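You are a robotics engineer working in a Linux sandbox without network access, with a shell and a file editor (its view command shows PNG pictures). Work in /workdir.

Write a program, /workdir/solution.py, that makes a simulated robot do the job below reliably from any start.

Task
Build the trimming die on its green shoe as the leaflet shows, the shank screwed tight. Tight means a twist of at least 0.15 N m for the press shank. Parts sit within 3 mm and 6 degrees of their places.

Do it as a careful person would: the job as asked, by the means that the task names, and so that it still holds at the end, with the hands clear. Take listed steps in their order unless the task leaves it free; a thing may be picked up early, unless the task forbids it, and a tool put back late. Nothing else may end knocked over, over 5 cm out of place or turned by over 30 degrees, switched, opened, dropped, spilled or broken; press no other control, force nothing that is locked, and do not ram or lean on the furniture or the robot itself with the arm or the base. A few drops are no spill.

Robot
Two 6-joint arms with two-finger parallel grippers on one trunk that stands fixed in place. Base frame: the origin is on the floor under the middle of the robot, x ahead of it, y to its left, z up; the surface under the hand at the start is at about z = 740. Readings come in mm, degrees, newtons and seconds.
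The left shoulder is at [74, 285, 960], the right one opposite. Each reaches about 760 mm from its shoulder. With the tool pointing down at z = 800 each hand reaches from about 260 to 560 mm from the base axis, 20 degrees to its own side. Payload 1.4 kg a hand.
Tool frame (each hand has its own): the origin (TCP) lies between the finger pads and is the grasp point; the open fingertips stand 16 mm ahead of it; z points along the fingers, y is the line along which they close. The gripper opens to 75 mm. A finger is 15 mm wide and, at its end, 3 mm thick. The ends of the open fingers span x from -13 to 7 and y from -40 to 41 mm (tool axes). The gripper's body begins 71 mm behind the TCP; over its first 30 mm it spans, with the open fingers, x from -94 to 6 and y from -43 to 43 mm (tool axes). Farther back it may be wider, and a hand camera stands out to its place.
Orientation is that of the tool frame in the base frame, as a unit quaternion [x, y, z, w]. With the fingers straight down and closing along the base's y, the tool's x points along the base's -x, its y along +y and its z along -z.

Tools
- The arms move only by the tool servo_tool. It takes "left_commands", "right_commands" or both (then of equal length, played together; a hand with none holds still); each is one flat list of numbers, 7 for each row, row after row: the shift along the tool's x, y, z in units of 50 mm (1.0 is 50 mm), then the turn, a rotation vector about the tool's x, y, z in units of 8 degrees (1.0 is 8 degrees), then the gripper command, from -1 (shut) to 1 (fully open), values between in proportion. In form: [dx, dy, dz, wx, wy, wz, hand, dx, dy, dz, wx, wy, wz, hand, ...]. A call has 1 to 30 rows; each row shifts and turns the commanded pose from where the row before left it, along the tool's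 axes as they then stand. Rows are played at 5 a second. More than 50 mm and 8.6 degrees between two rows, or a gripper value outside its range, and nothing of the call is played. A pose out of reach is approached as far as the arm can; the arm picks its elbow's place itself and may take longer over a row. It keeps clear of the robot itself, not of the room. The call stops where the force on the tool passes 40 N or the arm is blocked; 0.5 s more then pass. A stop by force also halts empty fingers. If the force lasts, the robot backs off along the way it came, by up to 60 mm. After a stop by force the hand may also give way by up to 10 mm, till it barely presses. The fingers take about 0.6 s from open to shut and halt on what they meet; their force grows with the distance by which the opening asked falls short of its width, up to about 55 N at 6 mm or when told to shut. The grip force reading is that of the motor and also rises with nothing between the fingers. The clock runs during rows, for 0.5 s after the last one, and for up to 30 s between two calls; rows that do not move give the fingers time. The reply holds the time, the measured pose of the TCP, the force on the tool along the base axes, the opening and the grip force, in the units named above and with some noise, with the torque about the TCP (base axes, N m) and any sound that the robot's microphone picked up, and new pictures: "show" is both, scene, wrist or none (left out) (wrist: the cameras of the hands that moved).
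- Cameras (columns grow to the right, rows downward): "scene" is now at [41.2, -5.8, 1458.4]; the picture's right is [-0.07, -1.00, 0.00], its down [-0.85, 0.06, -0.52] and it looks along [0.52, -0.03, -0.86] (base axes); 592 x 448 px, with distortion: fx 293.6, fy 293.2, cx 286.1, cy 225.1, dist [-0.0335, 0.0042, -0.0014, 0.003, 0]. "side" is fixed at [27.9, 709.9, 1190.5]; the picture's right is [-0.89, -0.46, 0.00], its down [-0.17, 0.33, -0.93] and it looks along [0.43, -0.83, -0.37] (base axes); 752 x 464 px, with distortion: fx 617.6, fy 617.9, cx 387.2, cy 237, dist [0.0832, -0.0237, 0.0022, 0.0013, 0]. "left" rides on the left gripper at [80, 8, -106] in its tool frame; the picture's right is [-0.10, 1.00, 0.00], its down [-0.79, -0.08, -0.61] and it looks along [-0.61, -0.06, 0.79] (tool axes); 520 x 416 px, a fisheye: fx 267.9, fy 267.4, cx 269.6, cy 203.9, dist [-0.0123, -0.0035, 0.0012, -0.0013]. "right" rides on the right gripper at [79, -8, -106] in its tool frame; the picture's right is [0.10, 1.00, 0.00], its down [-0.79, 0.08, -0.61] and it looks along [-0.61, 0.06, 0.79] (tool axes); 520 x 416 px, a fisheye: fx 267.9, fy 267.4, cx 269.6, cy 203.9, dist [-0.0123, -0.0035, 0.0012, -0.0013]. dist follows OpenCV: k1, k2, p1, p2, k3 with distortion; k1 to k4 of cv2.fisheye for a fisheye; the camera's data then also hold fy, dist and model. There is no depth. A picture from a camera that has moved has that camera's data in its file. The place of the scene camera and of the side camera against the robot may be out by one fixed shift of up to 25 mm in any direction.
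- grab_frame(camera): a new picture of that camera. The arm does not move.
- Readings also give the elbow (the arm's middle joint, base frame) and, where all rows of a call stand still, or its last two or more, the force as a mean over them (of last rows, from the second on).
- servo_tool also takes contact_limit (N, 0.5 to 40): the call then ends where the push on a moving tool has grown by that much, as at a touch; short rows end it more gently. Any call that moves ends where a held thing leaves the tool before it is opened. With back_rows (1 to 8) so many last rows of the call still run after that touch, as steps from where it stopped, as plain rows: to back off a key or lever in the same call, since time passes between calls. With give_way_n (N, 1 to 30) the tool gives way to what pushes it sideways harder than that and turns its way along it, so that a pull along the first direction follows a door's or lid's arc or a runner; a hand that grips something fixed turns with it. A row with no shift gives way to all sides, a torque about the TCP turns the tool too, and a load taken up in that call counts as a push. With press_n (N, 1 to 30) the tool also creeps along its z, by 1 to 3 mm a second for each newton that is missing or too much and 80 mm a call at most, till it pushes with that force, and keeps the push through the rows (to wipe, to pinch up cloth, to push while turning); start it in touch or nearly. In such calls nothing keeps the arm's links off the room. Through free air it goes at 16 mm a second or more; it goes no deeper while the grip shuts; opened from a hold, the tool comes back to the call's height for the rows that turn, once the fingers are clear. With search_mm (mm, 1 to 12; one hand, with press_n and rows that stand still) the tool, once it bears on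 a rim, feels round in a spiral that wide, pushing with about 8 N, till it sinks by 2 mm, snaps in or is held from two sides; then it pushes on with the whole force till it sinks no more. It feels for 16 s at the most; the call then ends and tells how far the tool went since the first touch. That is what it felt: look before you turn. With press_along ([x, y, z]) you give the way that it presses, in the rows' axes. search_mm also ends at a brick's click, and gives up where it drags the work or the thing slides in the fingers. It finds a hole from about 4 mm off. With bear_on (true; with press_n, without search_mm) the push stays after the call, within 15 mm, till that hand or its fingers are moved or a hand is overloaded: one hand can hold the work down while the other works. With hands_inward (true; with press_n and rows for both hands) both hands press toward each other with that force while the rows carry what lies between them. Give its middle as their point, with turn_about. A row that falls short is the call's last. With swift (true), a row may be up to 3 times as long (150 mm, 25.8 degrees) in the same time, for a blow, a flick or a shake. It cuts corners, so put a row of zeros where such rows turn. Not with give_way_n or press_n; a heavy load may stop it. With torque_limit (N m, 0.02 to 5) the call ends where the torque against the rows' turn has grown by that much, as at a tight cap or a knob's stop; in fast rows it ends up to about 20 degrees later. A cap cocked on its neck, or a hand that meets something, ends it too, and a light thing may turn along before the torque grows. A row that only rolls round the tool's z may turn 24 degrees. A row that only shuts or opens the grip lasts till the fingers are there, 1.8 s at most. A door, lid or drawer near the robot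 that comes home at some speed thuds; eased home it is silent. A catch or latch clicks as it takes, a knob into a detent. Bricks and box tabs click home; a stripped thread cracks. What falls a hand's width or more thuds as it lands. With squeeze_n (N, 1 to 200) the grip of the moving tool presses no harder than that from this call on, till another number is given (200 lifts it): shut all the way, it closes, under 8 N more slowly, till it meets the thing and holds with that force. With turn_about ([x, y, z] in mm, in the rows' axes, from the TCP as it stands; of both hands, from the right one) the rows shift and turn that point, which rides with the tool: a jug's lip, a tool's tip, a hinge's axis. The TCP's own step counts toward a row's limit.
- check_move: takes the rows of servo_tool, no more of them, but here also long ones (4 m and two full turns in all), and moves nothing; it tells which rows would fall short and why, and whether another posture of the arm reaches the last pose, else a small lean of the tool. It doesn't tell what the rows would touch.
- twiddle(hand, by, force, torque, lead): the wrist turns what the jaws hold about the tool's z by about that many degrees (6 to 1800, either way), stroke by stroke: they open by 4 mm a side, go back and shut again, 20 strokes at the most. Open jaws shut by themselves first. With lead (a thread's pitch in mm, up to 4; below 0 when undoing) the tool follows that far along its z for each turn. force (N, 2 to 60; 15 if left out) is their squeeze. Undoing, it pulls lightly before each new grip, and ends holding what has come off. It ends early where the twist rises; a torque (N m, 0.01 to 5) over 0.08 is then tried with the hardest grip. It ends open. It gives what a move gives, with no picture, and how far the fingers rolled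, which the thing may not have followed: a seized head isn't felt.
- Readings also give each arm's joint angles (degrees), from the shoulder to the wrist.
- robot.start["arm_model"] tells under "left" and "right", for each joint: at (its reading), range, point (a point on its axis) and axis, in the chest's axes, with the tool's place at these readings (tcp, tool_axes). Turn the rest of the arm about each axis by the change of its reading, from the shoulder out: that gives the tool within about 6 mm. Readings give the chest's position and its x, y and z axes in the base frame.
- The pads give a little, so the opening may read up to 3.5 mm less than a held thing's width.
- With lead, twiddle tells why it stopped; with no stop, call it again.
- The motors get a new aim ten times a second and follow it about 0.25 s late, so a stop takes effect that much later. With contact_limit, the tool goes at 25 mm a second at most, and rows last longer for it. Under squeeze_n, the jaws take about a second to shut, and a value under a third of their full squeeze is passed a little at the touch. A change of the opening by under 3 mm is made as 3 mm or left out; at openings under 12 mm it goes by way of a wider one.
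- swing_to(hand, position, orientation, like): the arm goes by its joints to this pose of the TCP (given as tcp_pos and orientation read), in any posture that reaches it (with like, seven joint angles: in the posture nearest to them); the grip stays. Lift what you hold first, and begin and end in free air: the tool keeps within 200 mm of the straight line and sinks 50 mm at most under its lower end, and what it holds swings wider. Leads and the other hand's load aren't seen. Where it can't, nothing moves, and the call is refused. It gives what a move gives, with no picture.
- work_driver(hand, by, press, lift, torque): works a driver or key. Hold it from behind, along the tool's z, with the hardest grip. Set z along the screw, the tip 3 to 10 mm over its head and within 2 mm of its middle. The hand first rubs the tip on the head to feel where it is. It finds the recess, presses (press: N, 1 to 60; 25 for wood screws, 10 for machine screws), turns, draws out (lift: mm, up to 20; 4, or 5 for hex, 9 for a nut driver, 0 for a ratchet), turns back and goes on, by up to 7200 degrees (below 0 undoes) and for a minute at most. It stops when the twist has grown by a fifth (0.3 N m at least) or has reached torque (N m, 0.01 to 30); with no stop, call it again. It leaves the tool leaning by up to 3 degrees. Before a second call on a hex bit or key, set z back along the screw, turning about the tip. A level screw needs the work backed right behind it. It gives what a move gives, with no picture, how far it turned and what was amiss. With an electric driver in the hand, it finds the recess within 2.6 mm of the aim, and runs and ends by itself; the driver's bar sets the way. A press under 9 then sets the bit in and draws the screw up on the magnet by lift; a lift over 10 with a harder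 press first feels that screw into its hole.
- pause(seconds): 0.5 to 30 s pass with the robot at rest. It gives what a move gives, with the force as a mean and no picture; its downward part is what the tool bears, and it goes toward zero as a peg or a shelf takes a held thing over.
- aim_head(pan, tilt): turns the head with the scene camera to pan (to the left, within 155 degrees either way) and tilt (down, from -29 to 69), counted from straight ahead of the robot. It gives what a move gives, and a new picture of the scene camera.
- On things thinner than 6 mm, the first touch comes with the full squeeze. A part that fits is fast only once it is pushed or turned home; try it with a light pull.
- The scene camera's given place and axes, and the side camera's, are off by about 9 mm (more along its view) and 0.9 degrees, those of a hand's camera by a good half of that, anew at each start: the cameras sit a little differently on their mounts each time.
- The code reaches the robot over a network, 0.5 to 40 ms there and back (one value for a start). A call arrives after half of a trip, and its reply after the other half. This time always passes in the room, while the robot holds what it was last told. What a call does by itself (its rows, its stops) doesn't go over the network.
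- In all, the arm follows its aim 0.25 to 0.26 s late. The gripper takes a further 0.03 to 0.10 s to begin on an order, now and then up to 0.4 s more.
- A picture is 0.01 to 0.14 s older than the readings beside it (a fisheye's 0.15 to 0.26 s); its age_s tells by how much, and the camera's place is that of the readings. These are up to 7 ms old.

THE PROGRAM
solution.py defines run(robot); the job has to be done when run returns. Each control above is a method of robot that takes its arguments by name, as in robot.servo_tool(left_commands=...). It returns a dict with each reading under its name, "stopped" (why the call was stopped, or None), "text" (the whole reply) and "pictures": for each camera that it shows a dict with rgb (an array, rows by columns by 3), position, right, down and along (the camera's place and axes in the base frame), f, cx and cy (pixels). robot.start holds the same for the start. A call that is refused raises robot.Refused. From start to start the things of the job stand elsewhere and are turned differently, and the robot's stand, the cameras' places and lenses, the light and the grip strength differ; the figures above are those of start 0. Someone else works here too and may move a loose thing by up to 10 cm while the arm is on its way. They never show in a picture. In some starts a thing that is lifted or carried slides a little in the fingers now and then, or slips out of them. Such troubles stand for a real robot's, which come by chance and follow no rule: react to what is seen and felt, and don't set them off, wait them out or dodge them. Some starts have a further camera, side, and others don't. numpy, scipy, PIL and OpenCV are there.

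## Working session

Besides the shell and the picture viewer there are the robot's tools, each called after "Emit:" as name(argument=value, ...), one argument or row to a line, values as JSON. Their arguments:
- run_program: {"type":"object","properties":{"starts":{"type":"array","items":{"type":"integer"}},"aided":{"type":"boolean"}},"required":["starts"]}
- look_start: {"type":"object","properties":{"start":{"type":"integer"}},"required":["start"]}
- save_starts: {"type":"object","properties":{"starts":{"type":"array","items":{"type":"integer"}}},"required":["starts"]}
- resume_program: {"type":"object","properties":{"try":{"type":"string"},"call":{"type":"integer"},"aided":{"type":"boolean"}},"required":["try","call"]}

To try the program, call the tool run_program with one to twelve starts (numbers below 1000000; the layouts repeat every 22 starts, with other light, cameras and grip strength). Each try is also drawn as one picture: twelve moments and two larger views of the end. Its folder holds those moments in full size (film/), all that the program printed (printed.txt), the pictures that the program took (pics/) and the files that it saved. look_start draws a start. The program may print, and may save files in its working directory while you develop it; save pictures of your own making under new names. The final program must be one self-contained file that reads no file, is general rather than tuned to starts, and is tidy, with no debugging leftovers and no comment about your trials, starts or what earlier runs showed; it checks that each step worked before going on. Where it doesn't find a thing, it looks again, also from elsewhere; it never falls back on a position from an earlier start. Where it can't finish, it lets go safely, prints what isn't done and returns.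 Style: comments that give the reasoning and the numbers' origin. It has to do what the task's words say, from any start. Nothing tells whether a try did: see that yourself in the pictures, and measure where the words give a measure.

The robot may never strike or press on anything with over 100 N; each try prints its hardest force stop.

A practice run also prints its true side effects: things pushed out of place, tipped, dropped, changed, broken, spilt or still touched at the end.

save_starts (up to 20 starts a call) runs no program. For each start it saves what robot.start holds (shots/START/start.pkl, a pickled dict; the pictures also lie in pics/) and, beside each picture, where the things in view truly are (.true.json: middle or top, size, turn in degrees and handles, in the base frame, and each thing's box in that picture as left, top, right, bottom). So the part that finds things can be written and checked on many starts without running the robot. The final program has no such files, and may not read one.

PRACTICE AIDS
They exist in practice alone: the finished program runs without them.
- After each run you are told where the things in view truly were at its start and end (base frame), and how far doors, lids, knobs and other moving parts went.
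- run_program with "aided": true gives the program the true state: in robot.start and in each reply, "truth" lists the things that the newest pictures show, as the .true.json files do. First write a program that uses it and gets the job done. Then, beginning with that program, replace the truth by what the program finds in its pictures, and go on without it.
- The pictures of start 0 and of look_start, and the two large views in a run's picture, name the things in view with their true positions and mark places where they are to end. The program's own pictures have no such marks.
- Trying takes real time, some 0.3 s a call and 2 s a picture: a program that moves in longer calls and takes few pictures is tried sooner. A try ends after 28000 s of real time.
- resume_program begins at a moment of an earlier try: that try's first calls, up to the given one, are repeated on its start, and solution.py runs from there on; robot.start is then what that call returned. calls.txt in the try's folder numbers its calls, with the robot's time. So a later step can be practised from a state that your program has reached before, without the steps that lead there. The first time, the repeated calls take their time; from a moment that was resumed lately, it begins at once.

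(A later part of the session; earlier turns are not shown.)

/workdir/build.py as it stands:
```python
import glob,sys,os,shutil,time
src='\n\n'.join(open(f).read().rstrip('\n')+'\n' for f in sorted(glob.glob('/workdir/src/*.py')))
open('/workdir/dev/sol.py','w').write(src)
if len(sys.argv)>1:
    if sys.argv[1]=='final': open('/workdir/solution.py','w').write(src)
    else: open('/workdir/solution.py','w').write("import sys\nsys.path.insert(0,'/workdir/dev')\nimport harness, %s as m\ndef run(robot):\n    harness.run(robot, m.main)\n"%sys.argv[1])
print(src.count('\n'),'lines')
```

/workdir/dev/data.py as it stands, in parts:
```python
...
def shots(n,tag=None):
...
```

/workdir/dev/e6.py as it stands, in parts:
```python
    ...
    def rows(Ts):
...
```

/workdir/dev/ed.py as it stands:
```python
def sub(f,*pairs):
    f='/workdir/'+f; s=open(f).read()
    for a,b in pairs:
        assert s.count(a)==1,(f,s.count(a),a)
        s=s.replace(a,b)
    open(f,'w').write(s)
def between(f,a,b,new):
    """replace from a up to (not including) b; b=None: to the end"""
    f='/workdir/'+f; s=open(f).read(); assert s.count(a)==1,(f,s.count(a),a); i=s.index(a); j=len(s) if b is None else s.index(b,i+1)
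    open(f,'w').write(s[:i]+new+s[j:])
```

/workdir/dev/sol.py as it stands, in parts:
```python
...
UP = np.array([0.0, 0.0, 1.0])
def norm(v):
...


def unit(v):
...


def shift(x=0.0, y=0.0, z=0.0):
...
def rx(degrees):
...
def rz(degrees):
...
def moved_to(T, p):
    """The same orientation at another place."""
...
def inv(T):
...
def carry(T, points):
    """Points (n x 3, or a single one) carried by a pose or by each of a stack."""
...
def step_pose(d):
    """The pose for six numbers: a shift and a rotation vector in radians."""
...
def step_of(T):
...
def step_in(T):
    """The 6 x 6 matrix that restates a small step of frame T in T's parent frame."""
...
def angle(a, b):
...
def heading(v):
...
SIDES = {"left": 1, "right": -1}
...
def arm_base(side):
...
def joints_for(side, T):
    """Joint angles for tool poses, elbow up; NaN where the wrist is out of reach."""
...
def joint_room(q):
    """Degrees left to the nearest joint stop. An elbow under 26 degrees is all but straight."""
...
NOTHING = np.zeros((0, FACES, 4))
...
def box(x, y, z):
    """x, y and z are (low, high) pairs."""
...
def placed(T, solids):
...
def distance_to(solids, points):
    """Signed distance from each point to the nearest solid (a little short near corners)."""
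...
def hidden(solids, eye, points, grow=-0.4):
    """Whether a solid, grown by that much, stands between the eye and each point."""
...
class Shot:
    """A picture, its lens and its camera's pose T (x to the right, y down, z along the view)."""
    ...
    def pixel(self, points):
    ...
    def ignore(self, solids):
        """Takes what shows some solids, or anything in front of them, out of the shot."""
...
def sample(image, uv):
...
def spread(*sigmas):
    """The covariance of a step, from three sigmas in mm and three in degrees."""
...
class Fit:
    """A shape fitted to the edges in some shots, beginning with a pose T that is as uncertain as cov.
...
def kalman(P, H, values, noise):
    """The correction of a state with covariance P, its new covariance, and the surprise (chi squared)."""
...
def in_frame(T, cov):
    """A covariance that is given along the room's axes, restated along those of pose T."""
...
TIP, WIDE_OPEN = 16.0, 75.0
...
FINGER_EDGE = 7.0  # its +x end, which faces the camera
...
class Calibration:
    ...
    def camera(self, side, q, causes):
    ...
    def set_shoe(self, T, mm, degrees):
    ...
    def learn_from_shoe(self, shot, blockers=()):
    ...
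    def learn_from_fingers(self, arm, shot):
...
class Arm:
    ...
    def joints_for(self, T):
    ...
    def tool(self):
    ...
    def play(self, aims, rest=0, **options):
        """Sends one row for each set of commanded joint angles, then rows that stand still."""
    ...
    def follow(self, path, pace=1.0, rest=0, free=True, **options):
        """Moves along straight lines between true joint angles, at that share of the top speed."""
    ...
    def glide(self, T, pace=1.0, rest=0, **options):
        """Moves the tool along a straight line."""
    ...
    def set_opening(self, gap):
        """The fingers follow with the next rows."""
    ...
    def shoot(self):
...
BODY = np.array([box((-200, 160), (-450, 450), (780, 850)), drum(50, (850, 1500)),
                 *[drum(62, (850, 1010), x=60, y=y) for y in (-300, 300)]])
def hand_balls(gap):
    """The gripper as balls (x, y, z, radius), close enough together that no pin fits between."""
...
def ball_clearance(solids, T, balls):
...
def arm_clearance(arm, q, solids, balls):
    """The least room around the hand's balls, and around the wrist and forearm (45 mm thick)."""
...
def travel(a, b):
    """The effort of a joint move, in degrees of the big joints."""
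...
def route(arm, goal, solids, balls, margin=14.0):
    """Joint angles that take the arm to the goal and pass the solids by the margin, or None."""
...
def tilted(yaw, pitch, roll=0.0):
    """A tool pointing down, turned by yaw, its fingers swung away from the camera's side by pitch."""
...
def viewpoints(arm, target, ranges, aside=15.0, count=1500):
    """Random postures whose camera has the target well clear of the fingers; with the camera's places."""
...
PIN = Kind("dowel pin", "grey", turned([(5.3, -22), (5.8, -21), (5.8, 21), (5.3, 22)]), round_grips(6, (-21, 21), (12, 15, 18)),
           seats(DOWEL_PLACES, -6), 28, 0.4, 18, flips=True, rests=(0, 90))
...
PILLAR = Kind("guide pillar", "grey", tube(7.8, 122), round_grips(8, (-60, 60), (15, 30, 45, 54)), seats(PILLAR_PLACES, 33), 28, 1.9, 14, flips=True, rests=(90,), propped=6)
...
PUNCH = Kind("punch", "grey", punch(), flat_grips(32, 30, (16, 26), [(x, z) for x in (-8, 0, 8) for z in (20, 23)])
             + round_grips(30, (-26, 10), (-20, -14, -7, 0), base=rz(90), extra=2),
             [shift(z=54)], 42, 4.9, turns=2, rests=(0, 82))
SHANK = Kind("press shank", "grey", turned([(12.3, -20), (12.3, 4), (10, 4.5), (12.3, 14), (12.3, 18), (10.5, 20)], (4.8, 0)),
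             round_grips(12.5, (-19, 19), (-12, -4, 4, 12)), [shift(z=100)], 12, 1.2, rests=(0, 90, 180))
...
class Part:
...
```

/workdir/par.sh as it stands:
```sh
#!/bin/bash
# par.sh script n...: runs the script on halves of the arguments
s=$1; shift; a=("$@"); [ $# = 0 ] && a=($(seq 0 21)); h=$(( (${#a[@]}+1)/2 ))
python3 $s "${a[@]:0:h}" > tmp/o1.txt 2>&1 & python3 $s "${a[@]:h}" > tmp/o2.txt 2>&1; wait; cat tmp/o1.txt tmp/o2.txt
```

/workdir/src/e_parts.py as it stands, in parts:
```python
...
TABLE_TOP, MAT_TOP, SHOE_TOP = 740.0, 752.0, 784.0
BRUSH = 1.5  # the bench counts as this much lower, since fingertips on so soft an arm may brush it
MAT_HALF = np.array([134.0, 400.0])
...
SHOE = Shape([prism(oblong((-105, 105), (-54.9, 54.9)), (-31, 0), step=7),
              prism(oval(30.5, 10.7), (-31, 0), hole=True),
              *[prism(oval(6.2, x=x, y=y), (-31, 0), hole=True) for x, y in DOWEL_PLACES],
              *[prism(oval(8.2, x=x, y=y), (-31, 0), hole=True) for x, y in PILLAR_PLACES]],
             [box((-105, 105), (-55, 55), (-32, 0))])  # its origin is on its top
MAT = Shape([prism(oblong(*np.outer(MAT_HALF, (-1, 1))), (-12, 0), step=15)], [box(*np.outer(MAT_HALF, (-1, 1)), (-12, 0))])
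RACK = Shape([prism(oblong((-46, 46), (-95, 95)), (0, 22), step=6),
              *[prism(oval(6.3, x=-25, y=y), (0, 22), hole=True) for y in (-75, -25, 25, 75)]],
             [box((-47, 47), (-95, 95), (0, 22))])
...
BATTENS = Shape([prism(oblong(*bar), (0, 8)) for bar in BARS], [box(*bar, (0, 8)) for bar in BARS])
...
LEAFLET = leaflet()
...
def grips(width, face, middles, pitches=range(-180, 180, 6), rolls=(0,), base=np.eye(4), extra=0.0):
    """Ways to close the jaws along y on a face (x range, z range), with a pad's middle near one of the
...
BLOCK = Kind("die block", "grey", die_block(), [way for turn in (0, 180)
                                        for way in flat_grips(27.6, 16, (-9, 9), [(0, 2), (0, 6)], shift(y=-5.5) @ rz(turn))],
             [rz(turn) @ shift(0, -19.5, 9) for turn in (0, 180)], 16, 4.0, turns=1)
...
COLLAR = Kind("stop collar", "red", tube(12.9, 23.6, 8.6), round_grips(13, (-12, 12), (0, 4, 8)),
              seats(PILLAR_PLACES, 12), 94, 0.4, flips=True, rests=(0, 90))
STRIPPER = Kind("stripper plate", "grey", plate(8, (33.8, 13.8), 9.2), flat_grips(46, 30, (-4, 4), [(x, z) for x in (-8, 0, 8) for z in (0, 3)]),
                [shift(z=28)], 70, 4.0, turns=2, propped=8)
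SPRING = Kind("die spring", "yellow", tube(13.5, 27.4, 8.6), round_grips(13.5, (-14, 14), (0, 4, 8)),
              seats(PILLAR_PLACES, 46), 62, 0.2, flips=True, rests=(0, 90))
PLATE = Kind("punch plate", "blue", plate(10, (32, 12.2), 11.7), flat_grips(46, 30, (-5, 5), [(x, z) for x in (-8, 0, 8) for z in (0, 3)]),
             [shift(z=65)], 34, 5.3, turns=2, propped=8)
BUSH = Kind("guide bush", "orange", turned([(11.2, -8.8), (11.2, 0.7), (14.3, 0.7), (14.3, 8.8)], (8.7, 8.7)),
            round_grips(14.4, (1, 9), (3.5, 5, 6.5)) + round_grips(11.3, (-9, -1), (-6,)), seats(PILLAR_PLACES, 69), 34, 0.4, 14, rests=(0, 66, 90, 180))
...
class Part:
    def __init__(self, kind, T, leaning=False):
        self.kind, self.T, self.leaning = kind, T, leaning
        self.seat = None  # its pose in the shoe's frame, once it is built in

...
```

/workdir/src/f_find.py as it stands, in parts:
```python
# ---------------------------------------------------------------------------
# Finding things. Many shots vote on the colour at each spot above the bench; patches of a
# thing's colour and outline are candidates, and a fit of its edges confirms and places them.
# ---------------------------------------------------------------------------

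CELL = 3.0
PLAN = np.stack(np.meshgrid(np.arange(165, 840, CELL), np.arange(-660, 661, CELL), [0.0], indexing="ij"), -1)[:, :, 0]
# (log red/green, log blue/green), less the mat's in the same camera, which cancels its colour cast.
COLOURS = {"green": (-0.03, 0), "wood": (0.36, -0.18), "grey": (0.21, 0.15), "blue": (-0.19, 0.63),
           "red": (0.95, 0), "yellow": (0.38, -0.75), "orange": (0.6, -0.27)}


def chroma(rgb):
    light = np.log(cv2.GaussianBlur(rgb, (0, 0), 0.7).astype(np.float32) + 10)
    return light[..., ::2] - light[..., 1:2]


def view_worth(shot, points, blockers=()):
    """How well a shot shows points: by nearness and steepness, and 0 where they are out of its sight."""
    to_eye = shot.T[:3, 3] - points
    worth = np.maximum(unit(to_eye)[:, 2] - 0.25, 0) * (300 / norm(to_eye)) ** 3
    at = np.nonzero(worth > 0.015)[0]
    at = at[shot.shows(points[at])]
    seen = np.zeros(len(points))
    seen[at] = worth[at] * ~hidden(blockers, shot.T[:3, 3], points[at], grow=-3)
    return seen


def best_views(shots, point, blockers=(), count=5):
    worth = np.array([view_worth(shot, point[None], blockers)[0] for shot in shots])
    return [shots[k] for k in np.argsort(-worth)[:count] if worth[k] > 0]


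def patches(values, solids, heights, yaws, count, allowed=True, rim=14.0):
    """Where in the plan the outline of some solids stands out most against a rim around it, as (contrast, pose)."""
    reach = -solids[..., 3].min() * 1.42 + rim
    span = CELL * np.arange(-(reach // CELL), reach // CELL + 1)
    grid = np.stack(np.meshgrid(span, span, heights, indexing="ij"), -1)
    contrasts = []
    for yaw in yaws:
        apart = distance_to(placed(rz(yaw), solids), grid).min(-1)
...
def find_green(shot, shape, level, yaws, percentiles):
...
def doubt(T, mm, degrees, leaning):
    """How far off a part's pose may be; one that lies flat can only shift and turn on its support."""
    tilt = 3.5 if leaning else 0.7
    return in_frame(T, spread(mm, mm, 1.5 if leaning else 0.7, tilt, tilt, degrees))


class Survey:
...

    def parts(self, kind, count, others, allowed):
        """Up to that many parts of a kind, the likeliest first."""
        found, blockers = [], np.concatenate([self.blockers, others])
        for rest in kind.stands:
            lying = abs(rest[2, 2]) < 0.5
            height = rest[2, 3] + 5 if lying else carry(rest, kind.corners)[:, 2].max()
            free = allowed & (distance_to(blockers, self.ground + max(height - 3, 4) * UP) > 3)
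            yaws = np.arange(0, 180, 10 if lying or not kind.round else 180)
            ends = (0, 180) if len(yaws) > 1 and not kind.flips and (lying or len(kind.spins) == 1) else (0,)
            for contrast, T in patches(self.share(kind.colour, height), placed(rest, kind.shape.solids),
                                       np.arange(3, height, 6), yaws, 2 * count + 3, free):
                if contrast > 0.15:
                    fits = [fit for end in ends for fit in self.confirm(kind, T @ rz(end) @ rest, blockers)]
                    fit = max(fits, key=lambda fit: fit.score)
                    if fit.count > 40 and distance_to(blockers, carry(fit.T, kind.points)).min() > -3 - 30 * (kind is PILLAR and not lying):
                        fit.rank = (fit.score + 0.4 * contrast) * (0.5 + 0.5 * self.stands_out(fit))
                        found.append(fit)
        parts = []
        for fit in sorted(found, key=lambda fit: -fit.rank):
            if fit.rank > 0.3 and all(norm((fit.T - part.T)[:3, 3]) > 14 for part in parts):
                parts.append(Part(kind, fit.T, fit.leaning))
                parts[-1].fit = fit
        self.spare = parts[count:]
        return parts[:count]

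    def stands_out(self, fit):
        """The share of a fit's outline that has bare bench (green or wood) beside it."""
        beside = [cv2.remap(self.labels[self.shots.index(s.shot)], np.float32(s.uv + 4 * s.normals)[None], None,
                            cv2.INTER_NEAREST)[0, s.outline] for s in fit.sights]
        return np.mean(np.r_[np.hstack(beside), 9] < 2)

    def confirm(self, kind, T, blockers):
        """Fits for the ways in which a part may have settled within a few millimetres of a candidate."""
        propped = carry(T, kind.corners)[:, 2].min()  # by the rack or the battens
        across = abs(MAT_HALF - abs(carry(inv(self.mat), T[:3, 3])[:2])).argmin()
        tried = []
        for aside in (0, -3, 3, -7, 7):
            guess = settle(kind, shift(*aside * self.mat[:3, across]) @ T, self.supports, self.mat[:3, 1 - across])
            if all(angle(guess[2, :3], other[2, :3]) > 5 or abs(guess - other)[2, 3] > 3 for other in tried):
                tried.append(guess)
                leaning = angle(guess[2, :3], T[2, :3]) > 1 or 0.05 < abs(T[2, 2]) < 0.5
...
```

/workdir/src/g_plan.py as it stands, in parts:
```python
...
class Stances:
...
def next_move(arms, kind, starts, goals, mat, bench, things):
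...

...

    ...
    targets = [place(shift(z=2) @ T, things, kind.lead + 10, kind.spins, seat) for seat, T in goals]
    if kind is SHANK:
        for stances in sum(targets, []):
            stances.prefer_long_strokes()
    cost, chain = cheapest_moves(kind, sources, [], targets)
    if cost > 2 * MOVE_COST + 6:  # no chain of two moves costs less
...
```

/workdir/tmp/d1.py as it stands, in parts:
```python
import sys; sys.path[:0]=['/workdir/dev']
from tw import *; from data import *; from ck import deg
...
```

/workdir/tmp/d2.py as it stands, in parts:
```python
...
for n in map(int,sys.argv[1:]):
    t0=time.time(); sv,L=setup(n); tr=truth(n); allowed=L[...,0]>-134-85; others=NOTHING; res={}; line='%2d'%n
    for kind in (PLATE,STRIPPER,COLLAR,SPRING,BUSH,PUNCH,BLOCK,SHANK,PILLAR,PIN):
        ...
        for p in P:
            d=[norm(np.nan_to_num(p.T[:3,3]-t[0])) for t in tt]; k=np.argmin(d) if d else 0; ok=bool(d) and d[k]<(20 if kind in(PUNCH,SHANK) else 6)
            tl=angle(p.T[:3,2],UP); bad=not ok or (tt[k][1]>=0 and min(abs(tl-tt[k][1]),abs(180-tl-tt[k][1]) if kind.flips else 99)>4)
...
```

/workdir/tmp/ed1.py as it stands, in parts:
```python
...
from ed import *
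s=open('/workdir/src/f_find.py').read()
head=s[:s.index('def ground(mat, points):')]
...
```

View /workdir/tmp/a.png

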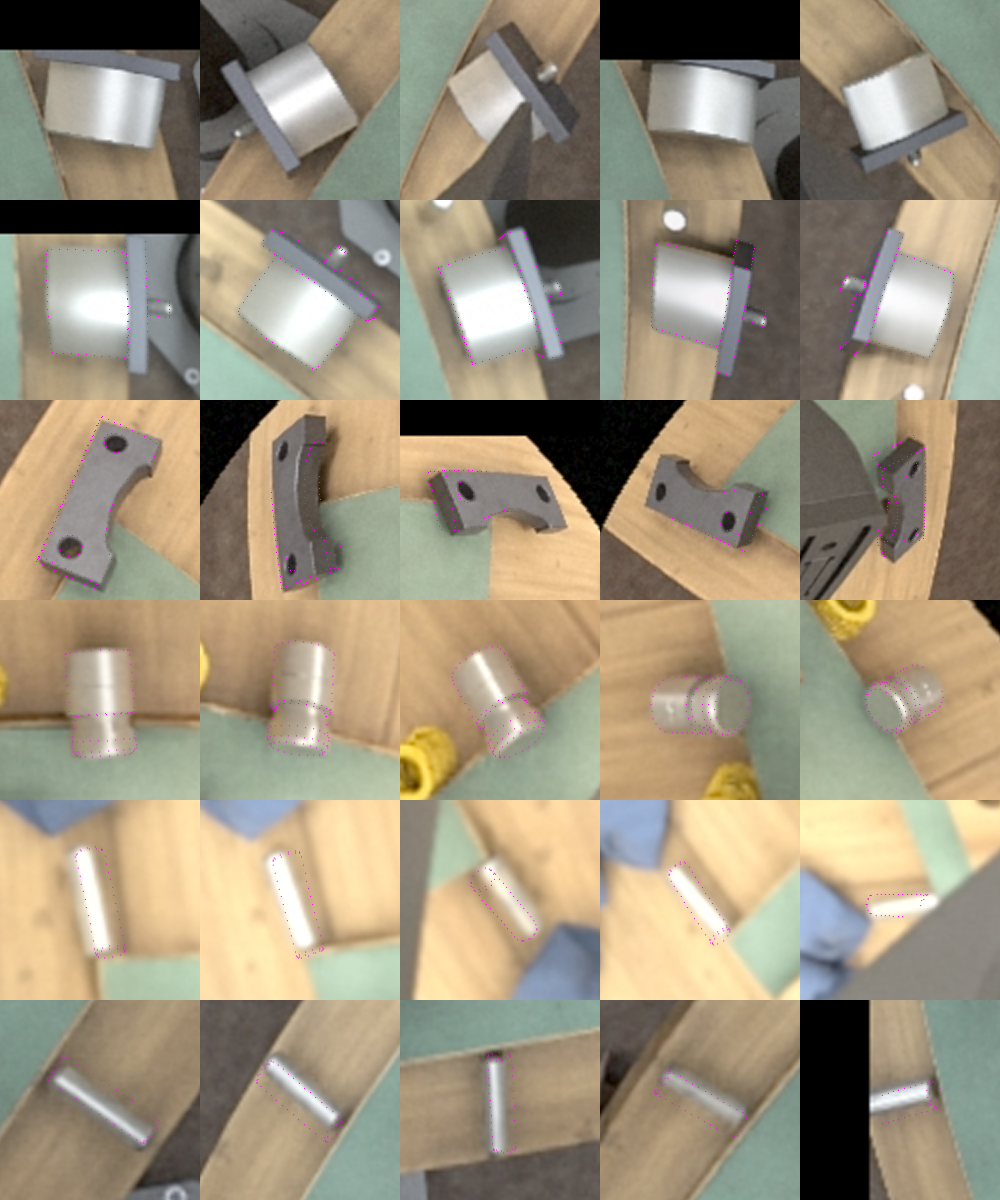

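```bash
cd /workdir && python3 - <<'EOF'
import sys; sys.path[:0]=['/workdir/dev']
from ed import *
between('src/f_find.py','''    def parts(self, kind''',None,'''    def parts(self, kind, count, others, allowed):
        """Up to that many parts of a kind, the likeliest first."""
        found, blockers = [], np.concatenate([self.blockers, others])
        for rest in kind.stands:
            lying = abs(rest[2, 2]) < 0.5
            height = rest[2, 3] + 5 if lying else carry(rest, kind.corners)[:, 2].max()
            free = allowed & (distance_to(blockers, self.ground + max(height - 3, 4) * UP) > 3)
            yaws = np.arange(0, 180, 10 if lying or not kind.round else 180)
            ends = (0, 180) if len(yaws) > 1 and not kind.flips and (lying or len(kind.spins) == 1) else (0,)
            for contrast, T in patches(self.share(kind.colour, height), placed(rest, kind.shape.solids),
                                       np.arange(3, height, 6), yaws, 2 * count + 3, free):
                if contrast > 0.15:
                    fits = [self.confirm(kind, T @ rz(end) @ rest, blockers) for end in ends]
                    fit = max(fits, key=lambda fit: fit.score)
                    if fit.count > 40 and distance_to(others, carry(fit.T, kind.points)).min() > -3:
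                        fit.rank = (fit.score + 0.4 * contrast) * (0.5 + 0.5 * self.stands_out(fit))
                        found.append(fit)
        parts = []
        for fit in sorted(found, key=lambda fit: -fit.rank):
            if fit.rank > 0.3 and all(norm((fit.T - part.T)[:3, 3]) > 14 for part in parts):
                parts.append(Part(kind, fit.T, fit.leaning))
                parts[-1].fit = fit
        self.spare = parts[count:]
        return parts[:count]

    def stands_out(self, fit):
        """The share of a fit's outline that has bare bench (green or wood) beside it."""
        beside = [cv2.remap(self.labels[self.shots.index(s.shot)], np.float32(s.uv + 4 * s.normals)[None], None,
                            cv2.INTER_NEAREST)[0, s.outline] for s in fit.sights]
        return np.mean(np.r_[np.hstack(beside), 9] < 2)

    def confirm(self, kind, T, blockers):
        """The best fit among the ways in which a part may have settled within a few millimetres of a candidate."""
        propped = carry(T, kind.corners)[:, 2].min()  # by the rack or the battens
        fits = []
        for aside in (0, -3, 3, -7, 7):
            for across, along in (self.mat[:3, :2].T, self.mat[:3, 1::-1].T):
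                guess = shift(z=propped) @ settle(kind, shift(*aside * across) @ T, self.supports, along)
                if all(angle(guess[2, :3], fit.guess[2, :3]) > 5 or abs(guess - fit.guess)[2, 3] > 3 for fit in fits):
                    leaning = angle(guess[2, :3], T[2, :3]) > 1 or 0.05 < abs(T[2, 2]) < 0.5
                    fits.append(Fit(best_views(self.shots, guess[:3, 3], blockers), kind.shape, guess,
                                    doubt(guess, 3, 6, leaning), blockers))
                    fits[-1].guess, fits[-1].leaning = guess, leaning
        return max(fits, key=lambda fit: fit.score - 0.04 * fit.leaning)
''')
sub('src/f_find.py',('''    tilt = 3.5 if leaning else 0.7
    return in_frame(T, spread(mm, mm, 1.5 if leaning else 0.7, tilt, tilt, degrees))''','''    tilt = 4 if leaning else 0.7
    return in_frame(T, spread(mm, mm, 2 if leaning else 0.7, tilt, tilt, degrees))'''))
sub('tmp/d2.py',("allowed=L[...,0]>-134-85;","allowed=(L[...,0]>-134-85)&(abs(L[...,1])<540);"),("(20 if kind in(PUNCH,SHANK) else 6)","(20 if kind in(PUNCH,SHANK) else 5)"))
EOF
python3 build.py >/dev/null; ./par.sh tmp/d2.py 0 3 5 15 18 17 | sed 's/pla [0-9/]* //g; s/bat [^]]*\]//'
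cat > tmp/d7.py <<'EOF'
import sys; sys.path[:0]=['/workdir/tmp']
from d1 import *
for n,p in ((0,(320,-12)),(5,(312,84))):
    sv,L=setup(n); best=[]
    for yaw in range(0,360,15):
        T=shift(*p,752)@rz(yaw)@rx(86); f=Fit(best_views(sv.shots,T[:3,3],count=6),PUNCH.shape,T,in_frame(T,spread(5,5,4,5,5,6))); best.append((f.score,yaw,f))
    for s,y,f in sorted(best,key=lambda b:-b[0])[:2]: print(n,'%.2f'%s,y,fmt(f.T[:3,3],1),fmt(f.T[2,:3],2),fmt(carry(inv(sv.mat),f.T[:3,3])),PUNCH.rests[1][2])
    near=norm(PLAN[...,:2]-p)<30; rest=PUNCH.rests[1]; h=rest[2,3]+5
    print([(round(c,2),fmt(T[:2,3]),round(heading(T[:3,0]))) for c,T in patches(sv.share('grey',h),placed(rest,PUNCH.shape.solids),np.arange(3,h,6),np.arange(0,180,10),2,near)])
for n,kind,p in ((5,PIN,(689,-156,762)),(15,PILLAR,(546,-385,819))):
    sv,L=setup(n); T=shift(*p); f=sv.confirm(kind,T-shift(z=p[2])+np.eye(4)+kind.stands[-1 if kind is PILLAR else 0]-np.eye(4),sv.blockers); print(n,f.score,f.count,fmt(f.T[:3,3]),sv.stands_out(f))
    rest=kind.stands[-1 if kind is PILLAR else 0]; h=carry(rest,kind.corners)[:,2].max()
    print([(round(float(c),2),fmt(T[:2,3])) for c,T in patches(sv.share('grey',h),placed(rest,kind.shape.solids),np.arange(3,h,6),[0],12,(L[...,0]>-134-85)&(abs(L[...,1])<540))])
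EOF
python3 tmp/d7.py
```

```text
 0  col 101/0 spr 86/0 bus 88/0 pun 38/36!!([406 149 763] t82 d183/-1) blo 100/0 MISSING sha 43/43!!([401 212 765] t91 d744/90) pil 69/40 pin 65/45 18s
 3  col 100/37 spr 104/0 bus 69/0 pun 73/41 blo 90/34 sha 63/32 pil 75/45 pin 58/38 17s
 5  col 95/39 spr 94/0 bus 86/0!!([342 -88 751] t2 d2/8) pun 54/32 blo 97/0 sha 55/0 pil 84/42 pin 73/51 16s
15  col 93/0 spr 82/0 bus 63/0 pun 77/34 blo 85/30 sha 38/0 pil 65/0 pin 56/39!!([571 -493 754] t105 d9/90) 17s
18  col 106/34 spr 97/0 bus 89/0 pun 77/0 blo 84/0 sha 52/0 pil 81/42 pin 58/33!!([273 -159 745] t83 d3/90) 17s
17  col 108/0 spr 98/0 bus 87/33 pun 77/37 blo 93/37 sha 53/0 pil 84/37 pin 52/38 17s
0 0.55 330 [317.1 -14.8 756.8] [0.00 0.99 0.11] [-172 5 5] [ 0.    0.99  0.14 13.49]
0 0.54 345 [317.1 -14.7 756.7] [-0.00 0.99 0.11] [-172 5 5] [ 0.    0.99  0.14 13.49]
[(np.float32(0.63), '[318 -18]', 70), (np.float32(0.17), '[300 9]', 20)]
5 0.48 285 [312.8 85.2 755.2] [-0.03 0.99 0.11] [-176 -45 4] [ 0.    0.99  0.14 13.49]
5 0.48 270 [312.5 85.0 754.4] [-0.01 0.99 0.13] [-177 -46 3] [ 0.    0.99  0.14 13.49]
[(np.float32(0.6), '[312 87]', 90), (np.float32(0.18), '[300 57]', 60)]
5 0.5454472171172704 235 [690 -156 762] 0.976878612716763
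[(0.84, '[498 -120]'), (0.77, '[330 24]'), (0.68, '[528 -255]'), (0.57, '[348 -162]'), (0.52, '[681 -399]'), (0.49, '[690 -156]'), (0.46, '[294 597]'), (0.46, '[639 -399]'), (0.45, '[765 -405]'), (0.42, '[339 321]'), (0.42, '[780 -327]'), (0.42, '[471 480]')]
15 0.5287534950690302 294 [547 -385 818] 0.7785977859778598
[(0.81, '[546 -285]'), (0.65, '[681 -582]'), (0.59, '[519 -552]'), (0.57, '[291 -534]'), (0.55, '[282 -423]'), (0.51, '[375 312]'), (0.51, '[546 -384]'), (0.41, '[837 438]'), (0.38, '[600 -567]'), (0.37, '[495 291]'), (0.33, '[249 93]'), (0.33, '[390 201]')]
```

```bash
cd /workdir && python3 - <<'EOF'
import sys; sys.path[:0]=['/workdir/dev']
from ed import *
sub('src/f_find.py',('''            ends = (0, 180) if len(yaws) > 1 and not kind.flips and (lying or len(kind.spins) == 1) else (0,)
''','''            # An outline does not tell a part's ends apart, and a squat one does not even tell its direction.
            sides = np.ptp(carry(rest, kind.corners)[:, :2], axis=0)
            period = 360 if len(kind.spins) == 1 or (lying and not kind.flips) else 180
            ends = range(0, period, 30 if lying and sides.max() < 1.6 * sides.min() else 180)
'''))
sub('src/g_plan.py',('''    if kind is SHANK:
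        for stances in sum(targets, []):
            stances.prefer_long_strokes()
''',''))
open('/workdir/src/h_job.py','w').write('''# ---------------------------------------------------------------------------
# The bench: what stands where, and how the arms get about on it and look at it
# ---------------------------------------------------------------------------

PARK = np.array([-60.0, 5, 80, 80, 90, 0])  # swung out to the arm's own side, out of the head camera's view
# Views that cover all that a hand can reach on its own side: the spot looked at, and the spot under the camera.
VIEWS = ((290, 130, 290, 130), (290, 430, 290, 430), (430, 450, 400, 520), (600, 450, 520, 470), (720, 330, 560, 330),
         (560, 200, 500, 230), (430, 280, 330, 280), (400, 20, 380, 60), (640, 60, 480, 140))
ALL_PARTS = box((-500, 2000), (-2000, 2000), (0, 900))  # nothing but the leaflet stands higher
OPEN_HAND = hand_balls(WIDE_OPEN)


class Trouble(Exception):
    """A step has not gone as planned."""


class Bench:
    def __init__(self, robot):
        self.robot, self.calibration = robot, Calibration()
        self.arms = [Arm(robot, name, self.calibration) for name in SIDES]
        self.arm = None  # only one arm is over the bench at a time
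        self.parts, self.held, self.in_hand = [], None, None  # in_hand is the held part's pose in the tool frame
        self.mat, self.greens = None, {}
        self.floor, self.leaflet, self.holders = np.r_[BODY, [ALL_PARTS]], NOTHING, NOTHING

    def things(self, *without):
        return np.concatenate([self.leaflet, self.holders, placed(self.calibration.shoe(), SHOE.solids)]
                              + [part.solids() for part in self.parts if part not in without])

    def solids(self, *without):
        return np.concatenate([self.floor, self.things(*without)])

    def of_kind(self, kind, built):
        return [part for part in self.parts if part.kind is kind and (part.seat is not None) == built]

    def free_seats(self, kind):
        return [seat for seat in kind.seats if not any(seat is part.seat for part in self.parts)]

    def use(self, arm):
        if self.arm not in (arm, None):
            self.go(PARK, 0)
        self.arm = arm

    def must(self, moved):
        if not moved:
            raise Trouble(f"the arm did not get there: {self.arm.stop}")

    def go(self, q, rest=3):
        balls = hand_balls(WIDE_OPEN * (self.arm.grip + 1) / 2 if self.held is None else self.arm.gap)
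        if self.held:
            points = carry(self.in_hand, self.held.kind.points)
            balls = np.r_[balls, np.c_[points, np.zeros(len(points))]]
        path = route(self.arm, q, self.solids(self.held), balls) if np.isfinite(q).all() else None
        if path is None:
            raise Trouble("no clear way for the arm")
        self.must(self.arm.follow(path, 0.7 if self.held else 1.0, rest))

    def update_poses(self):
        for part in self.parts:
            if part.seat is not None:
                part.T = self.calibration.shoe() @ part.seat @ shift(z=part.proud)
        if self.held:
            self.held.T = self.arm.tool() @ self.in_hand

    def look(self):
        """A picture from the hand, which also serves to calibrate if the shoe is in it."""
        shot = self.arm.shoot()
        self.update_poses()
        shot.shoe = self.calibration.learn_from_shoe(
            shot, np.concatenate([self.holders] + [part.solids() for part in self.parts]))
        self.update_poses()
        return shot

    def views(self, target, ranges, aside, high=True):
        """Postures from which the arm in use sees a spot, and the camera's places."""
        q, eyes = viewpoints(self.arm, target, ranges, aside, 3000)
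        good = arm_clearance(self.arm, q, np.r_[self.solids(), [ALL_PARTS] if high else NOTHING], OPEN_HAND) > 15
        good &= ~hidden(np.r_[BODY, self.leaflet], target, eyes)
        return q[good], eyes[good]

    def tour(self, postures):
        """Takes the arm through some postures, each time to the nearest that is left."""
        postures = list(postures)
        while postures:
            try:
                self.go(postures.pop(np.argmin([travel(q, self.arm.q) for q in postures])))
                yield
            except Trouble:
                continue  # the other views will have to do

    def calibrate(self):
        """Eight pictures of the shoe from postures as different as can be; two of them also show the fingers."""
        arm, shoe = self.arm, self.calibration.shoe()[:3, 3]
        q, eyes = self.views(shoe, (200, 430), 25)
        good = (angle(eyes - shoe, UP) < 52) & (eyes[:, 0] < shoe[0] + 40)
        q, eyes = q[good], eyes[good]
        chosen = [np.argmin(angle(eyes - shoe, UP) + abs(norm(eyes - shoe) - 300) / 5)]
        while len(chosen) < 8:
            chosen.append(norm(q[:, None] - q[chosen]).min(1).argmax())
        self.go(q[chosen[0]], 0)  # the plainest view comes first, while the errors are largest
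        shots = []
        for _ in self.tour(q[chosen]):
            shots.append(arm.shoot())
            if len(shots) <= 2:
                self.calibration.learn_from_fingers(arm, shots[-1])
                shots[-1].T = self.calibration.camera(*shots[-1].taken)
            shots[-1].shoe = self.calibration.learn_from_shoe(shots[-1])
            arm.set_opening(20 if len(shots) == 1 else WIDE_OPEN)
        if sum(shot.shoe.used for shot in shots) < 5:
            raise Trouble("the hand cameras do not find the shoe")
        return shots

    def sweep(self):
        """Pictures of the bench on the side of the arm in use."""
        postures = []
        for x, y, eye_x, eye_y in VIEWS:
            q, eyes = self.views(np.array([x, y * self.arm.side, MAT_TOP]), (280, 380), 12)
            if len(q):
                postures.append(q[np.argmin(norm(eyes - (eye_x, eye_y * self.arm.side, 1050)) + 0.3 * travel(q, self.arm.q))])
        return [self.look() for _ in self.tour(postures)]

    def circle(self, spot, count, ranges=(220, 320), slant=40, high=True):
        """Pictures of a spot from directions as different as can be, with the arm on its side."""
        self.use(self.arms[0] if spot[1] > 0 else self.arms[1])
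        self.arm.set_opening(WIDE_OPEN)
        q, eyes = self.views(spot, ranges, 12, high)
        if not len(q):
            return []
        ways = unit(eyes - spot)
        penalty = np.maximum(angle(ways, UP) - slant, 0) + 0.03 * travel(q, self.arm.q)
        chosen = [np.argmin(penalty + 0.3 * abs(angle(ways, UP) - slant / 2))]
        while len(chosen) < count:
            chosen.append(np.argmax(angle(ways[:, None], ways[chosen]).min(1) - 2 * penalty))
        return [self.look() for _ in self.tour(q[chosen])]

    def survey(self, shots, supports=NOTHING):
        for shot in shots:
            shot.T = self.calibration.camera(*shot.taken) if shot.age < 99 else shot.T
            shot.ignore(self.leaflet)
        return Survey(shots, self.greens, self.mat, np.r_[placed(self.mat, MAT.solids), supports],
                      np.r_[self.leaflet, self.holders, placed(self.calibration.shoe(), SHOE.solids)])

    def take_stock(self):
        """Finds the shoe with the head, calibrates on it, and then finds all else with the hands."""
        for arm in self.arms:
            arm.set_opening(WIDE_OPEN)
            arm.follow([PARK])
        overview = Shot(self.robot.aim_head(pan=0, tilt=58)["pictures"]["scene"])
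        shoe = Fit([overview], SHOE, find_green(overview, SHOE, SHOE_TOP, np.arange(0, 180, 6), (88, 99)),
                   spread(9, 9, 3, 1, 1, 5)).T
        self.calibration.set_shoe(shoe, 15, 2.5)
        # Until it is found, the leaflet is taken to stand anywhere behind the shoe.
        self.leaflet = np.array([box((shoe[0, 3] + 70, 2000), shoe[1, 3] + np.array([-220, 220]), (0, 975))])
        shots = []
        for arm in self.arms:
            self.use(arm)
            shots += self.calibrate() + self.sweep()
        self.find_fixtures(shots, shift(*(self.calibration.shoe() - shoe)[:2, 3])
                           @ find_green(overview, MAT, MAT_TOP, np.arange(-24, 25, 3), (55, 85)))
        survey = self.survey(shots)
        # Large and coloured parts come first, so that no small steel part is taken for a piece of them.
        for kind in (PLATE, STRIPPER, COLLAR, SPRING, BUSH, PUNCH, BLOCK, SHANK, PILLAR, PIN):
            self.add_parts(survey, kind)
        self.find_battens(survey)

    def find_fixtures(self, shots, mat):
        shoe = placed(self.calibration.shoe(), SHOE.solids)
        self.mat = Fit(shots[::2], MAT, mat, spread(9, 9, 0.1, 0.01, 0.01, 2), shoe).T
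        spots = carry(self.mat, [(x, y, 0) for x in range(-120, 121, 12) for y in range(-390, 391, 12)])
        for side in SIDES.values():
            self.greens[side] = np.median(np.vstack([sample(chroma(shot.rgb), shot.pixel(spots[view_worth(shot, spots, shoe) > 0]))
                                                     for shot in shots if shot.taken[0] == side]), 0)
        self.leaflet = self.holders = NOTHING
        survey, on_mat = self.survey(shots), carry(inv(self.mat), PLAN)
        leaflet = survey.fixture(LEAFLET, "grey", 6, np.arange(-20, 21, 4), on_mat[..., 0] > 120, spread(10, 30, 0.1, 0.01, 0.5, 3))
        rack = survey.fixture(RACK, "wood", 22, np.arange(-90, 270, 10), self.within(-30), spread(4, 4, 0.5, 0.01, 0.01, 5))
        self.leaflet, self.holders = placed(leaflet.T, LEAFLET.solids), placed(rack.T, RACK.solids)
        self.floor = np.r_[BODY, [box((160, 2000), (-2000, 2000), (0, TABLE_TOP - BRUSH))],
                           placed(shift(z=-BRUSH) @ self.mat, MAT.solids)]

    def find_battens(self, survey):
        allowed = self.within(-30) & (distance_to(survey.blockers, survey.ground + UP) > 55)
        battens = survey.fixture(BATTENS, "wood", 8, np.arange(-30, 31, 5), allowed, spread(4, 4, 0.5, 0.01, 0.01, 3), self.things())
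        self.holders = np.r_[self.holders, placed(battens.T, BATTENS.solids)]

    def within(self, margin):
        """The spots of the plan that are on the mat, or by that much beside it."""
        return (abs(carry(inv(self.mat), PLAN)[..., :2]) < MAT_HALF + margin).all(-1)

    def add_parts(self, survey, kind, allowed=None):
        missing = len(kind.seats) - sum(part.kind is kind for part in self.parts)
        # In front of the mat the table ends within 85 mm, and the floor beyond is as grey as steel.
        allowed = (self.within(140) if allowed is None else allowed) & (carry(inv(self.mat), PLAN)[..., 0] > -MAT_HALF[0] - 85)
        found = survey.parts(kind, missing, np.concatenate([NOTHING] + [part.solids() for part in self.parts]), allowed)
        self.parts += found
        return found

    def search(self, kind, spot=None):
        """Looks for a part that is not where it was thought to be: around a spot, or else all over the bench."""
        if spot is None:
            shots, allowed = [], self.within(300)
            for arm in self.arms:
                self.use(arm)
                arm.set_opening(WIDE_OPEN)
                shots += self.sweep()
        else:
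            shots, allowed = self.circle(np.r_[spot[:2], MAT_TOP], 5), norm(PLAN[..., :2] - spot[:2]) < 170
        under = [placed(self.calibration.shoe(), SHOE.solids), NOTHING if kind.propped else self.holders]
        under += [part.solids() for part in self.parts if part.seat is not None and not part.kind.round]
        return self.add_parts(self.survey(shots, np.concatenate(under)), kind, allowed)
''')
open('/workdir/src/i_job.py','w').write('''# ---------------------------------------------------------------------------
# The job
# ---------------------------------------------------------------------------

NO_LOAD = (0.0, np.zeros(3))


class Missing(Trouble):
    """A part is not where it was thought to be."""

    def __init__(self, part, reason):
        super().__init__(f"the {part.kind.name} {reason}")
        self.part = part


class Job(Bench):
    def plan(self, kind):
        loose = self.of_kind(kind, built=False)
        goals = [(seat, self.calibration.shoe() @ seat) for seat in self.free_seats(kind)]
        return next_move(self.arms, kind, [(part, self.things(part)) for part in loose], goals, self.mat, self.floor,
                         self.things(*loose) if len(loose) == 1 else self.things())

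    # -- Taking and holding a part --

    def held_pose(self):
        return self.arm.tool() @ self.in_hand

    def bring(self, T, pace, rest=2, push=0.0, free=False):
        """Moves the held part straight to pose T, leaning on it with that many newtons."""
        self.arm.load = (self.held.kind.weight - push, self.in_hand[:3, 3])
        self.must(self.arm.glide(T @ inv(self.in_hand), pace, rest, free=free))

    def sight(self, part, shots, cov):
        return Fit(shots, part.kind.shape, part.T, cov, self.things(part))

    def shut_on(self, width, squeeze=200):
        """The pads give, so the opening may read up to 3.5 mm short of what they hold."""
        self.arm.grip = -1.0
        self.must(self.arm.play([], 5, squeeze_n=squeeze))
        return -4.5 < self.arm.gap - width < 2.5

    def pick(self, move):
        arm, part, kind = move.source.arm, move.part, move.part.kind
        part.T, grip = move.source.poses[move.source.like(move.grip)], kind.grips[move.grip]
        self.use(arm)
        arm.set_opening(kind.gaps[move.grip])
        self.go(arm.joints_for(part.T @ grip @ shift(z=-HOVER)))
        fit = self.sight(part, [self.look()], doubt(part.T, 2.5, 3, part.leaning))
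        if fit.score < 0.2:
            raise Missing(part, "is not where it was")
        part.T = fit.T
        self.must(arm.glide(part.T @ grip @ shift(z=-22), 0.6, 2) and arm.glide(part.T @ grip, 0.15, 2))
        if not self.shut_on(kind.widths[move.grip]):
            self.let_go(kind.gaps[move.grip])
            raise Missing(part, "is not between the fingers")
        # The jaws centre and square what they close on; in their own plane it stays where it stood.
        miss = step_of(inv(arm.tool()) @ part.T @ grip) * (1, 0, 1, 0, 1, 0)
        self.held, self.in_hand, self.grip = part, step_pose(miss) @ inv(grip), move.grip
        self.bring(shift(z=45) @ self.held_pose(), 0.3, 3, free=True)

    def check_hold(self):
        """Looks whether the part has slid or turned between the pads."""
        part, shot, restate = self.held, self.look(), step_in(inv(self.in_hand))
        noise, unmoved, slid = (restate @ spread(mm, 0.3, mm, 0.4, degrees, 0.4) @ restate.T
                                for mm, degrees in ((1, 1.2), (0.7, 2.5 if part.leaning else 0.6), (4, 8)))
        near, far = (self.sight(part, [shot], cov + noise) for cov in (unmoved, slid))
        fit, cov = (far, slid) if far.score > near.score + 0.06 else (near, unmoved)
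        step = np.zeros(6)
        if fit.score > 0.25:
            step = kalman(cov, fit.rows, fit.values, np.eye(6) + fit.rows @ noise @ fit.rows.T)[0]
            self.in_hand = self.in_hand @ step_pose(step)
        return near, far, step

    def let_go(self, gap):
        if self.held:
            self.held.T, self.held = self.held_pose(), None
        self.arm.set_opening(gap)
        self.arm.load = NO_LOAD
        self.arm.glide(self.arm.tool(), 0.2, 4, free=False)
        self.arm.glide(self.arm.tool() @ shift(z=-HOVER), 0.4, 3)

    def set_down(self, target):
        part, goal = self.held, target.poses[target.like(self.grip)]
        self.go(self.arm.joints_for(shift(z=25) @ goal @ inv(self.in_hand)))
        self.check_hold()
        self.bring(shift(z=6) @ goal, 0.25, 1)
        self.bring(shift(z=-1) @ goal, 0.1)
        self.bring(shift(z=-1) @ goal, 0.1, push=2)
        self.let_go(part.kind.gaps[self.grip])
        part.T, part.leaning = moved_to(goal, np.r_[part.T[:2, 3], goal[2, 3]]), 0.05 < abs(goal[2, 2]) < 0.5
        fit = self.sight(part, [self.look()], doubt(part.T, 3, 4, part.leaning))
        if fit.score < 0.2:
            raise Missing(part, "did not stay where it was set down")
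        part.T = fit.T

    # -- Building a part in --

    def seek(self, goal, pecks=14):
        """Sets the part down lightly, each time where its guide is now likeliest to be, until it sinks in."""
        kind = self.held.kind
        off = lambda: (self.held_pose() - goal)[:3, 3]
        grid = np.stack(np.meshgrid(*[np.arange(-8, 8.1, 0.5)] * 2), -1).reshape(-1, 2)
        chance = (1 + norm(grid) ** 2 / 5) ** -2
        caught = lambda at: 1 / (1 + (norm(grid - at[..., None, :]) / 1.8) ** 4)
        drift = np.zeros(2)
        for count in range(pecks):
            aim = grid[(caught(grid) @ chance).argmax()]
            at = lambda z: shift(*aim - drift, kind.lead + z) @ goal
            self.bring(at(8), 0.25, 1, free=not count)
            # A command far below the surface would make the part skid; a push that is fed forward does not.
            self.bring(at(-1), 0.1, 1)
            landed = off()[:2]
            for push in (3.0, 11.0) if kind.round else (3.0,):
                self.bring(at(-2), 0.1, push=push)
                if off()[2] < kind.lead - 4.5:
                    return off()[:2] / 4 + landed / 4
            chance *= 1 - 0.9 * caught((landed + off()[:2]) / 2)
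            drift += 0.6 * (landed - aim)
        raise Trouble(f"the {kind.name} did not go in")

    def lower(self, goal):
        """Takes the part down to its seat, pushing harder wherever it sticks; gives the height that is left."""
        height = lambda: (self.held_pose() - goal)[2, 3]
        push, left, most = 1.0, height(), self.held.kind.push
        while True:
            self.bring(shift(z=max(left - (22 if push < 5 else 6), min(left - 1, -1))) @ goal, 0.2, push=push)
            before, left = left, height()
            if before - left < 2:
                if push >= most:
                    break
                push = min(push + 6, most)
        self.bring(shift(z=left) @ goal, 0.1, push=1)
        return height()

    def press_home(self, part):
        """Presses on top of a tight part with the fingertips, which cannot wedge it as a grip can."""
        arm, gap = self.arm, 19 if part.kind is BUSH else 3  # a bush is pressed on both sides of its pillar
        top = lambda: carry(self.calibration.shoe() @ part.seat, part.kind.corners[:, 2].max() * UP)
        edge = np.array([FINGER_EDGE - 2, 0, TIP - 1])
        yaw, pitch = (v.ravel() for v in np.meshgrid(np.arange(-60, 61, 20), np.arange(12, 46, 3)))
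        tools = moved_to(tilted(heading(top() - arm_base(arm.side)) + yaw, pitch), top()) @ shift(*-edge)
        good = ((joint_room(arm.joints_for(shift(z=35) @ tools)) > 4) & (joint_room(arm.joints_for(tools)) > 4)
                & (ball_clearance(self.things(part), tools, hand_balls(gap)[8:]) > 0))
        if not good.any():
            raise Trouble(f"the fingertips cannot get at the {part.kind.name}")
        arm.set_opening(gap)
        T = tools[good][np.argmin((pitch + abs(yaw) / 10)[good])]
        self.go(arm.joints_for(shift(z=35) @ T))
        self.look()
        T = moved_to(T, top()) @ shift(*-edge)
        height = lambda: (arm.tool() - T)[2, 3]
        self.must(arm.glide(shift(z=part.proud + 8) @ T, 0.2, 2))
        self.must(arm.glide(shift(z=part.proud) @ T, 0.1, 1, free=False))
        for push in (4, 10, 16, 21, 25, 29, 33):
            before = np.inf
            while before - height() > 2:
                before, arm.load = height(), (-push, edge)
                self.must(arm.glide(shift(z=max(before - 2, -2)) @ T, 0.1, 2, free=False))
            if height() < 1 and push > 22:
                break
        arm.load = (-2.0, edge)
        arm.glide(shift(z=height()) @ T, 0.1, 2, free=False)
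        part.proud, arm.load = max(height(), 0), NO_LOAD
        arm.glide(shift(z=35) @ T, 0.3, 3)

    def build_in(self, target):
        part, kind, seat = self.held, self.held.kind, target.seat
        goal = lambda: self.calibration.shoe() @ seat @ kind.spins[target.like(self.grip)]
        self.go(raised(self.arm, shift(z=kind.lead + 8) @ goal() @ inv(self.in_hand), 14))
        self.check_hold()
        left = self.lower(shift(*self.seek(goal())) @ goal())
        self.let_go(kind.gaps[self.grip])
        part.seat, part.proud = seat, max(left, 0)
        self.check_seat(part)
        if kind is BUSH or (kind in (PIN, PILLAR) and part.proud > 1.2):
            self.press_home(part)
            self.check_seat(part)

    def check_seat(self, part):
        return self.sight(part, [self.look()], spread(0.8, 0.8, 3, 1, 1, 1))

    def tighten(self, shank):
        """Screws the shank down in strokes of the wrist, until the fingers slip on it under enough twist."""
        options = [Stances(arm, SHANK, shank.T, self.solids(shank), 10, SHANK.spins) for arm in self.arms]
        for stances in options:
            stances.prefer_long_strokes()
        stances = min(options, key=lambda stances: (stances.best + SHANK.costs).min())
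        arm, grip = stances.arm, (stances.best + SHANK.costs).argmin()
        first, span = 15 * stances.like(grip), stances.strokes[grip, stances.like(grip)]
        tools = lambda: shank.T @ rz(np.linspace(first, first - span, 12)) @ SHANK.grips[grip]
        twist = lambda: arm.reply[f"{arm.name}_torque"][2]
        self.use(arm)
        arm.set_opening(SHANK.gaps[grip])
        self.go(arm.joints_for(tools()[0] @ shift(z=-HOVER)))
        self.look()
        self.must(arm.glide(tools()[0], 0.2, 2))
        self.must(arm.follow(arm.joints_for(tools()), 0.8, 2))
        friction, tight = twist(), 0  # what the wrist reads after a stroke through the air
        for stroke in range(round(2400 / span)):
            self.must(arm.follow(arm.joints_for(tools()[::-1]), 1.0, 2))
            if not self.shut_on(SHANK.widths[grip], 38 if stroke * span < 1600 else 200):
                raise Trouble("the shank is not between the fingers")
            arm.load = (-2.0, np.zeros(3))
            self.must(arm.follow(arm.joints_for(tools()), 0.8, 2, free=False))
            tight = tight + 1 if twist() - friction > 0.2 else 0
            self.stroke = (stroke, span, friction, twist())
            shank.proud = max(shank.proud - span / 220, 0)  # it sinks 5 mm in three turns
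            self.update_poses()
            arm.load = NO_LOAD
            arm.set_opening(SHANK.gaps[grip])
            self.must(arm.glide(arm.tool(), 0.2, 3, free=False))
            if tight == 2:
                break
        self.let_go(SHANK.gaps[grip])
        if tight < 2:
            raise Trouble("the shank does not get tight")
        self.tight = True

    # -- The whole job --

    def holds(self):
        return self.held is not None and self.arm.gap > self.held.kind.widths[self.grip] - 5

    def step(self, kind):
        if not self.of_kind(kind, built=False) and not self.search(kind):
            raise Trouble(f"no {kind.name} is to be seen")
        move = self.plan(kind)
        if move is None:
            raise Trouble(f"the {kind.name} is out of reach")
        self.pick(move)
        (self.set_down if move.target.seat is None else self.build_in)(move.target)

    def put_aside(self):
        """Frees the hand of a part that did not go in, so that it can be taken afresh."""
        kind = self.held.kind
        self.bring(moved_to(self.held_pose(), self.held_pose()[:3, 3] + UP * (kind.lead + 20)), 0.3, 3)
        targets = [Stances(self.arm, kind, T, self.solids(self.held), 30, kind.likes)
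                   for T in resting_places(kind, self.mat, self.things(self.held))]
        for target in targets:
            target.check(np.array([self.grip]))
        self.set_down(min(targets, key=lambda target: target.best[self.grip]))

    def recover(self, trouble):
        if self.holds():
            return self.put_aside()
        lost = self.held or getattr(trouble, "part", None)
        if self.held:
            self.let_go(self.held.kind.gaps[self.grip])
        if lost:
            self.parts.remove(lost)
            self.search(lost.kind, lost.T[:3, 3])

    def build(self):
        self.tight, trouble, troubles = False, None, 0
        while not self.tight:
            kind = next((kind for kind in KINDS if self.free_seats(kind)), None)
            try:
                if trouble:
                    self.recover(trouble)
                elif kind:
                    self.step(kind)
                else:
                    self.tighten(self.of_kind(SHANK, built=True)[0])
                trouble = None
            except Trouble as new:
                trouble, troubles = new, troubles + 1
                if troubles > 8:
                    raise
        self.go(PARK)
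''')
sub('src/e_parts.py',("        self.seat = None  # its pose in the shoe's frame, once it is built in","        self.seat, self.proud = None, 0.0  # once it is built in: its pose in the shoe's frame, and how far above that it is"))
sub('src/h_job.py',("            shot.T = self.calibration.camera(*shot.taken) if shot.age < 99 else shot.T\n",""))
EOF
cat build.py; cat dev/show.py; grep -n "survey.pkl" -l tmp/*.py | head; 
```

```text
import glob,sys,os,shutil,time
src='\n\n'.join(open(f).read().rstrip('\n')+'\n' for f in sorted(glob.glob('/workdir/src/*.py')))
open('/workdir/dev/sol.py','w').write(src)
if len(sys.argv)>1:
    if sys.argv[1]=='final': open('/workdir/solution.py','w').write(src)
    else: open('/workdir/solution.py','w').write("import sys\nsys.path.insert(0,'/workdir/dev')\nimport harness, %s as m\ndef run(robot):\n    harness.run(robot, m.main)\n"%sys.argv[1])
print(src.count('\n'),'lines')
import sys,re
L=open(sys.argv[1]+'/log.txt').read().split('\n'); want=sys.argv[2] if len(sys.argv)>2 else None; on=False
for l in L:
    if l.startswith('PICK'): on=bool(want and re.search(want,l))
    if want is None:
        if not l.startswith('   '): print(l[:110])
    elif on and ' go  ' not in l or not l.startswith((' ','PICK','==')):
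        l=re.sub(r'^ +(\d+) +\d+ ',r'\1 ',l); l=re.sub(r' +',' ',l).replace('-0.0','0').replace('0.0','0').replace('-0 ','0 ').replace('fit refit','fit'); print(l[:150])
tmp/c6.py
```

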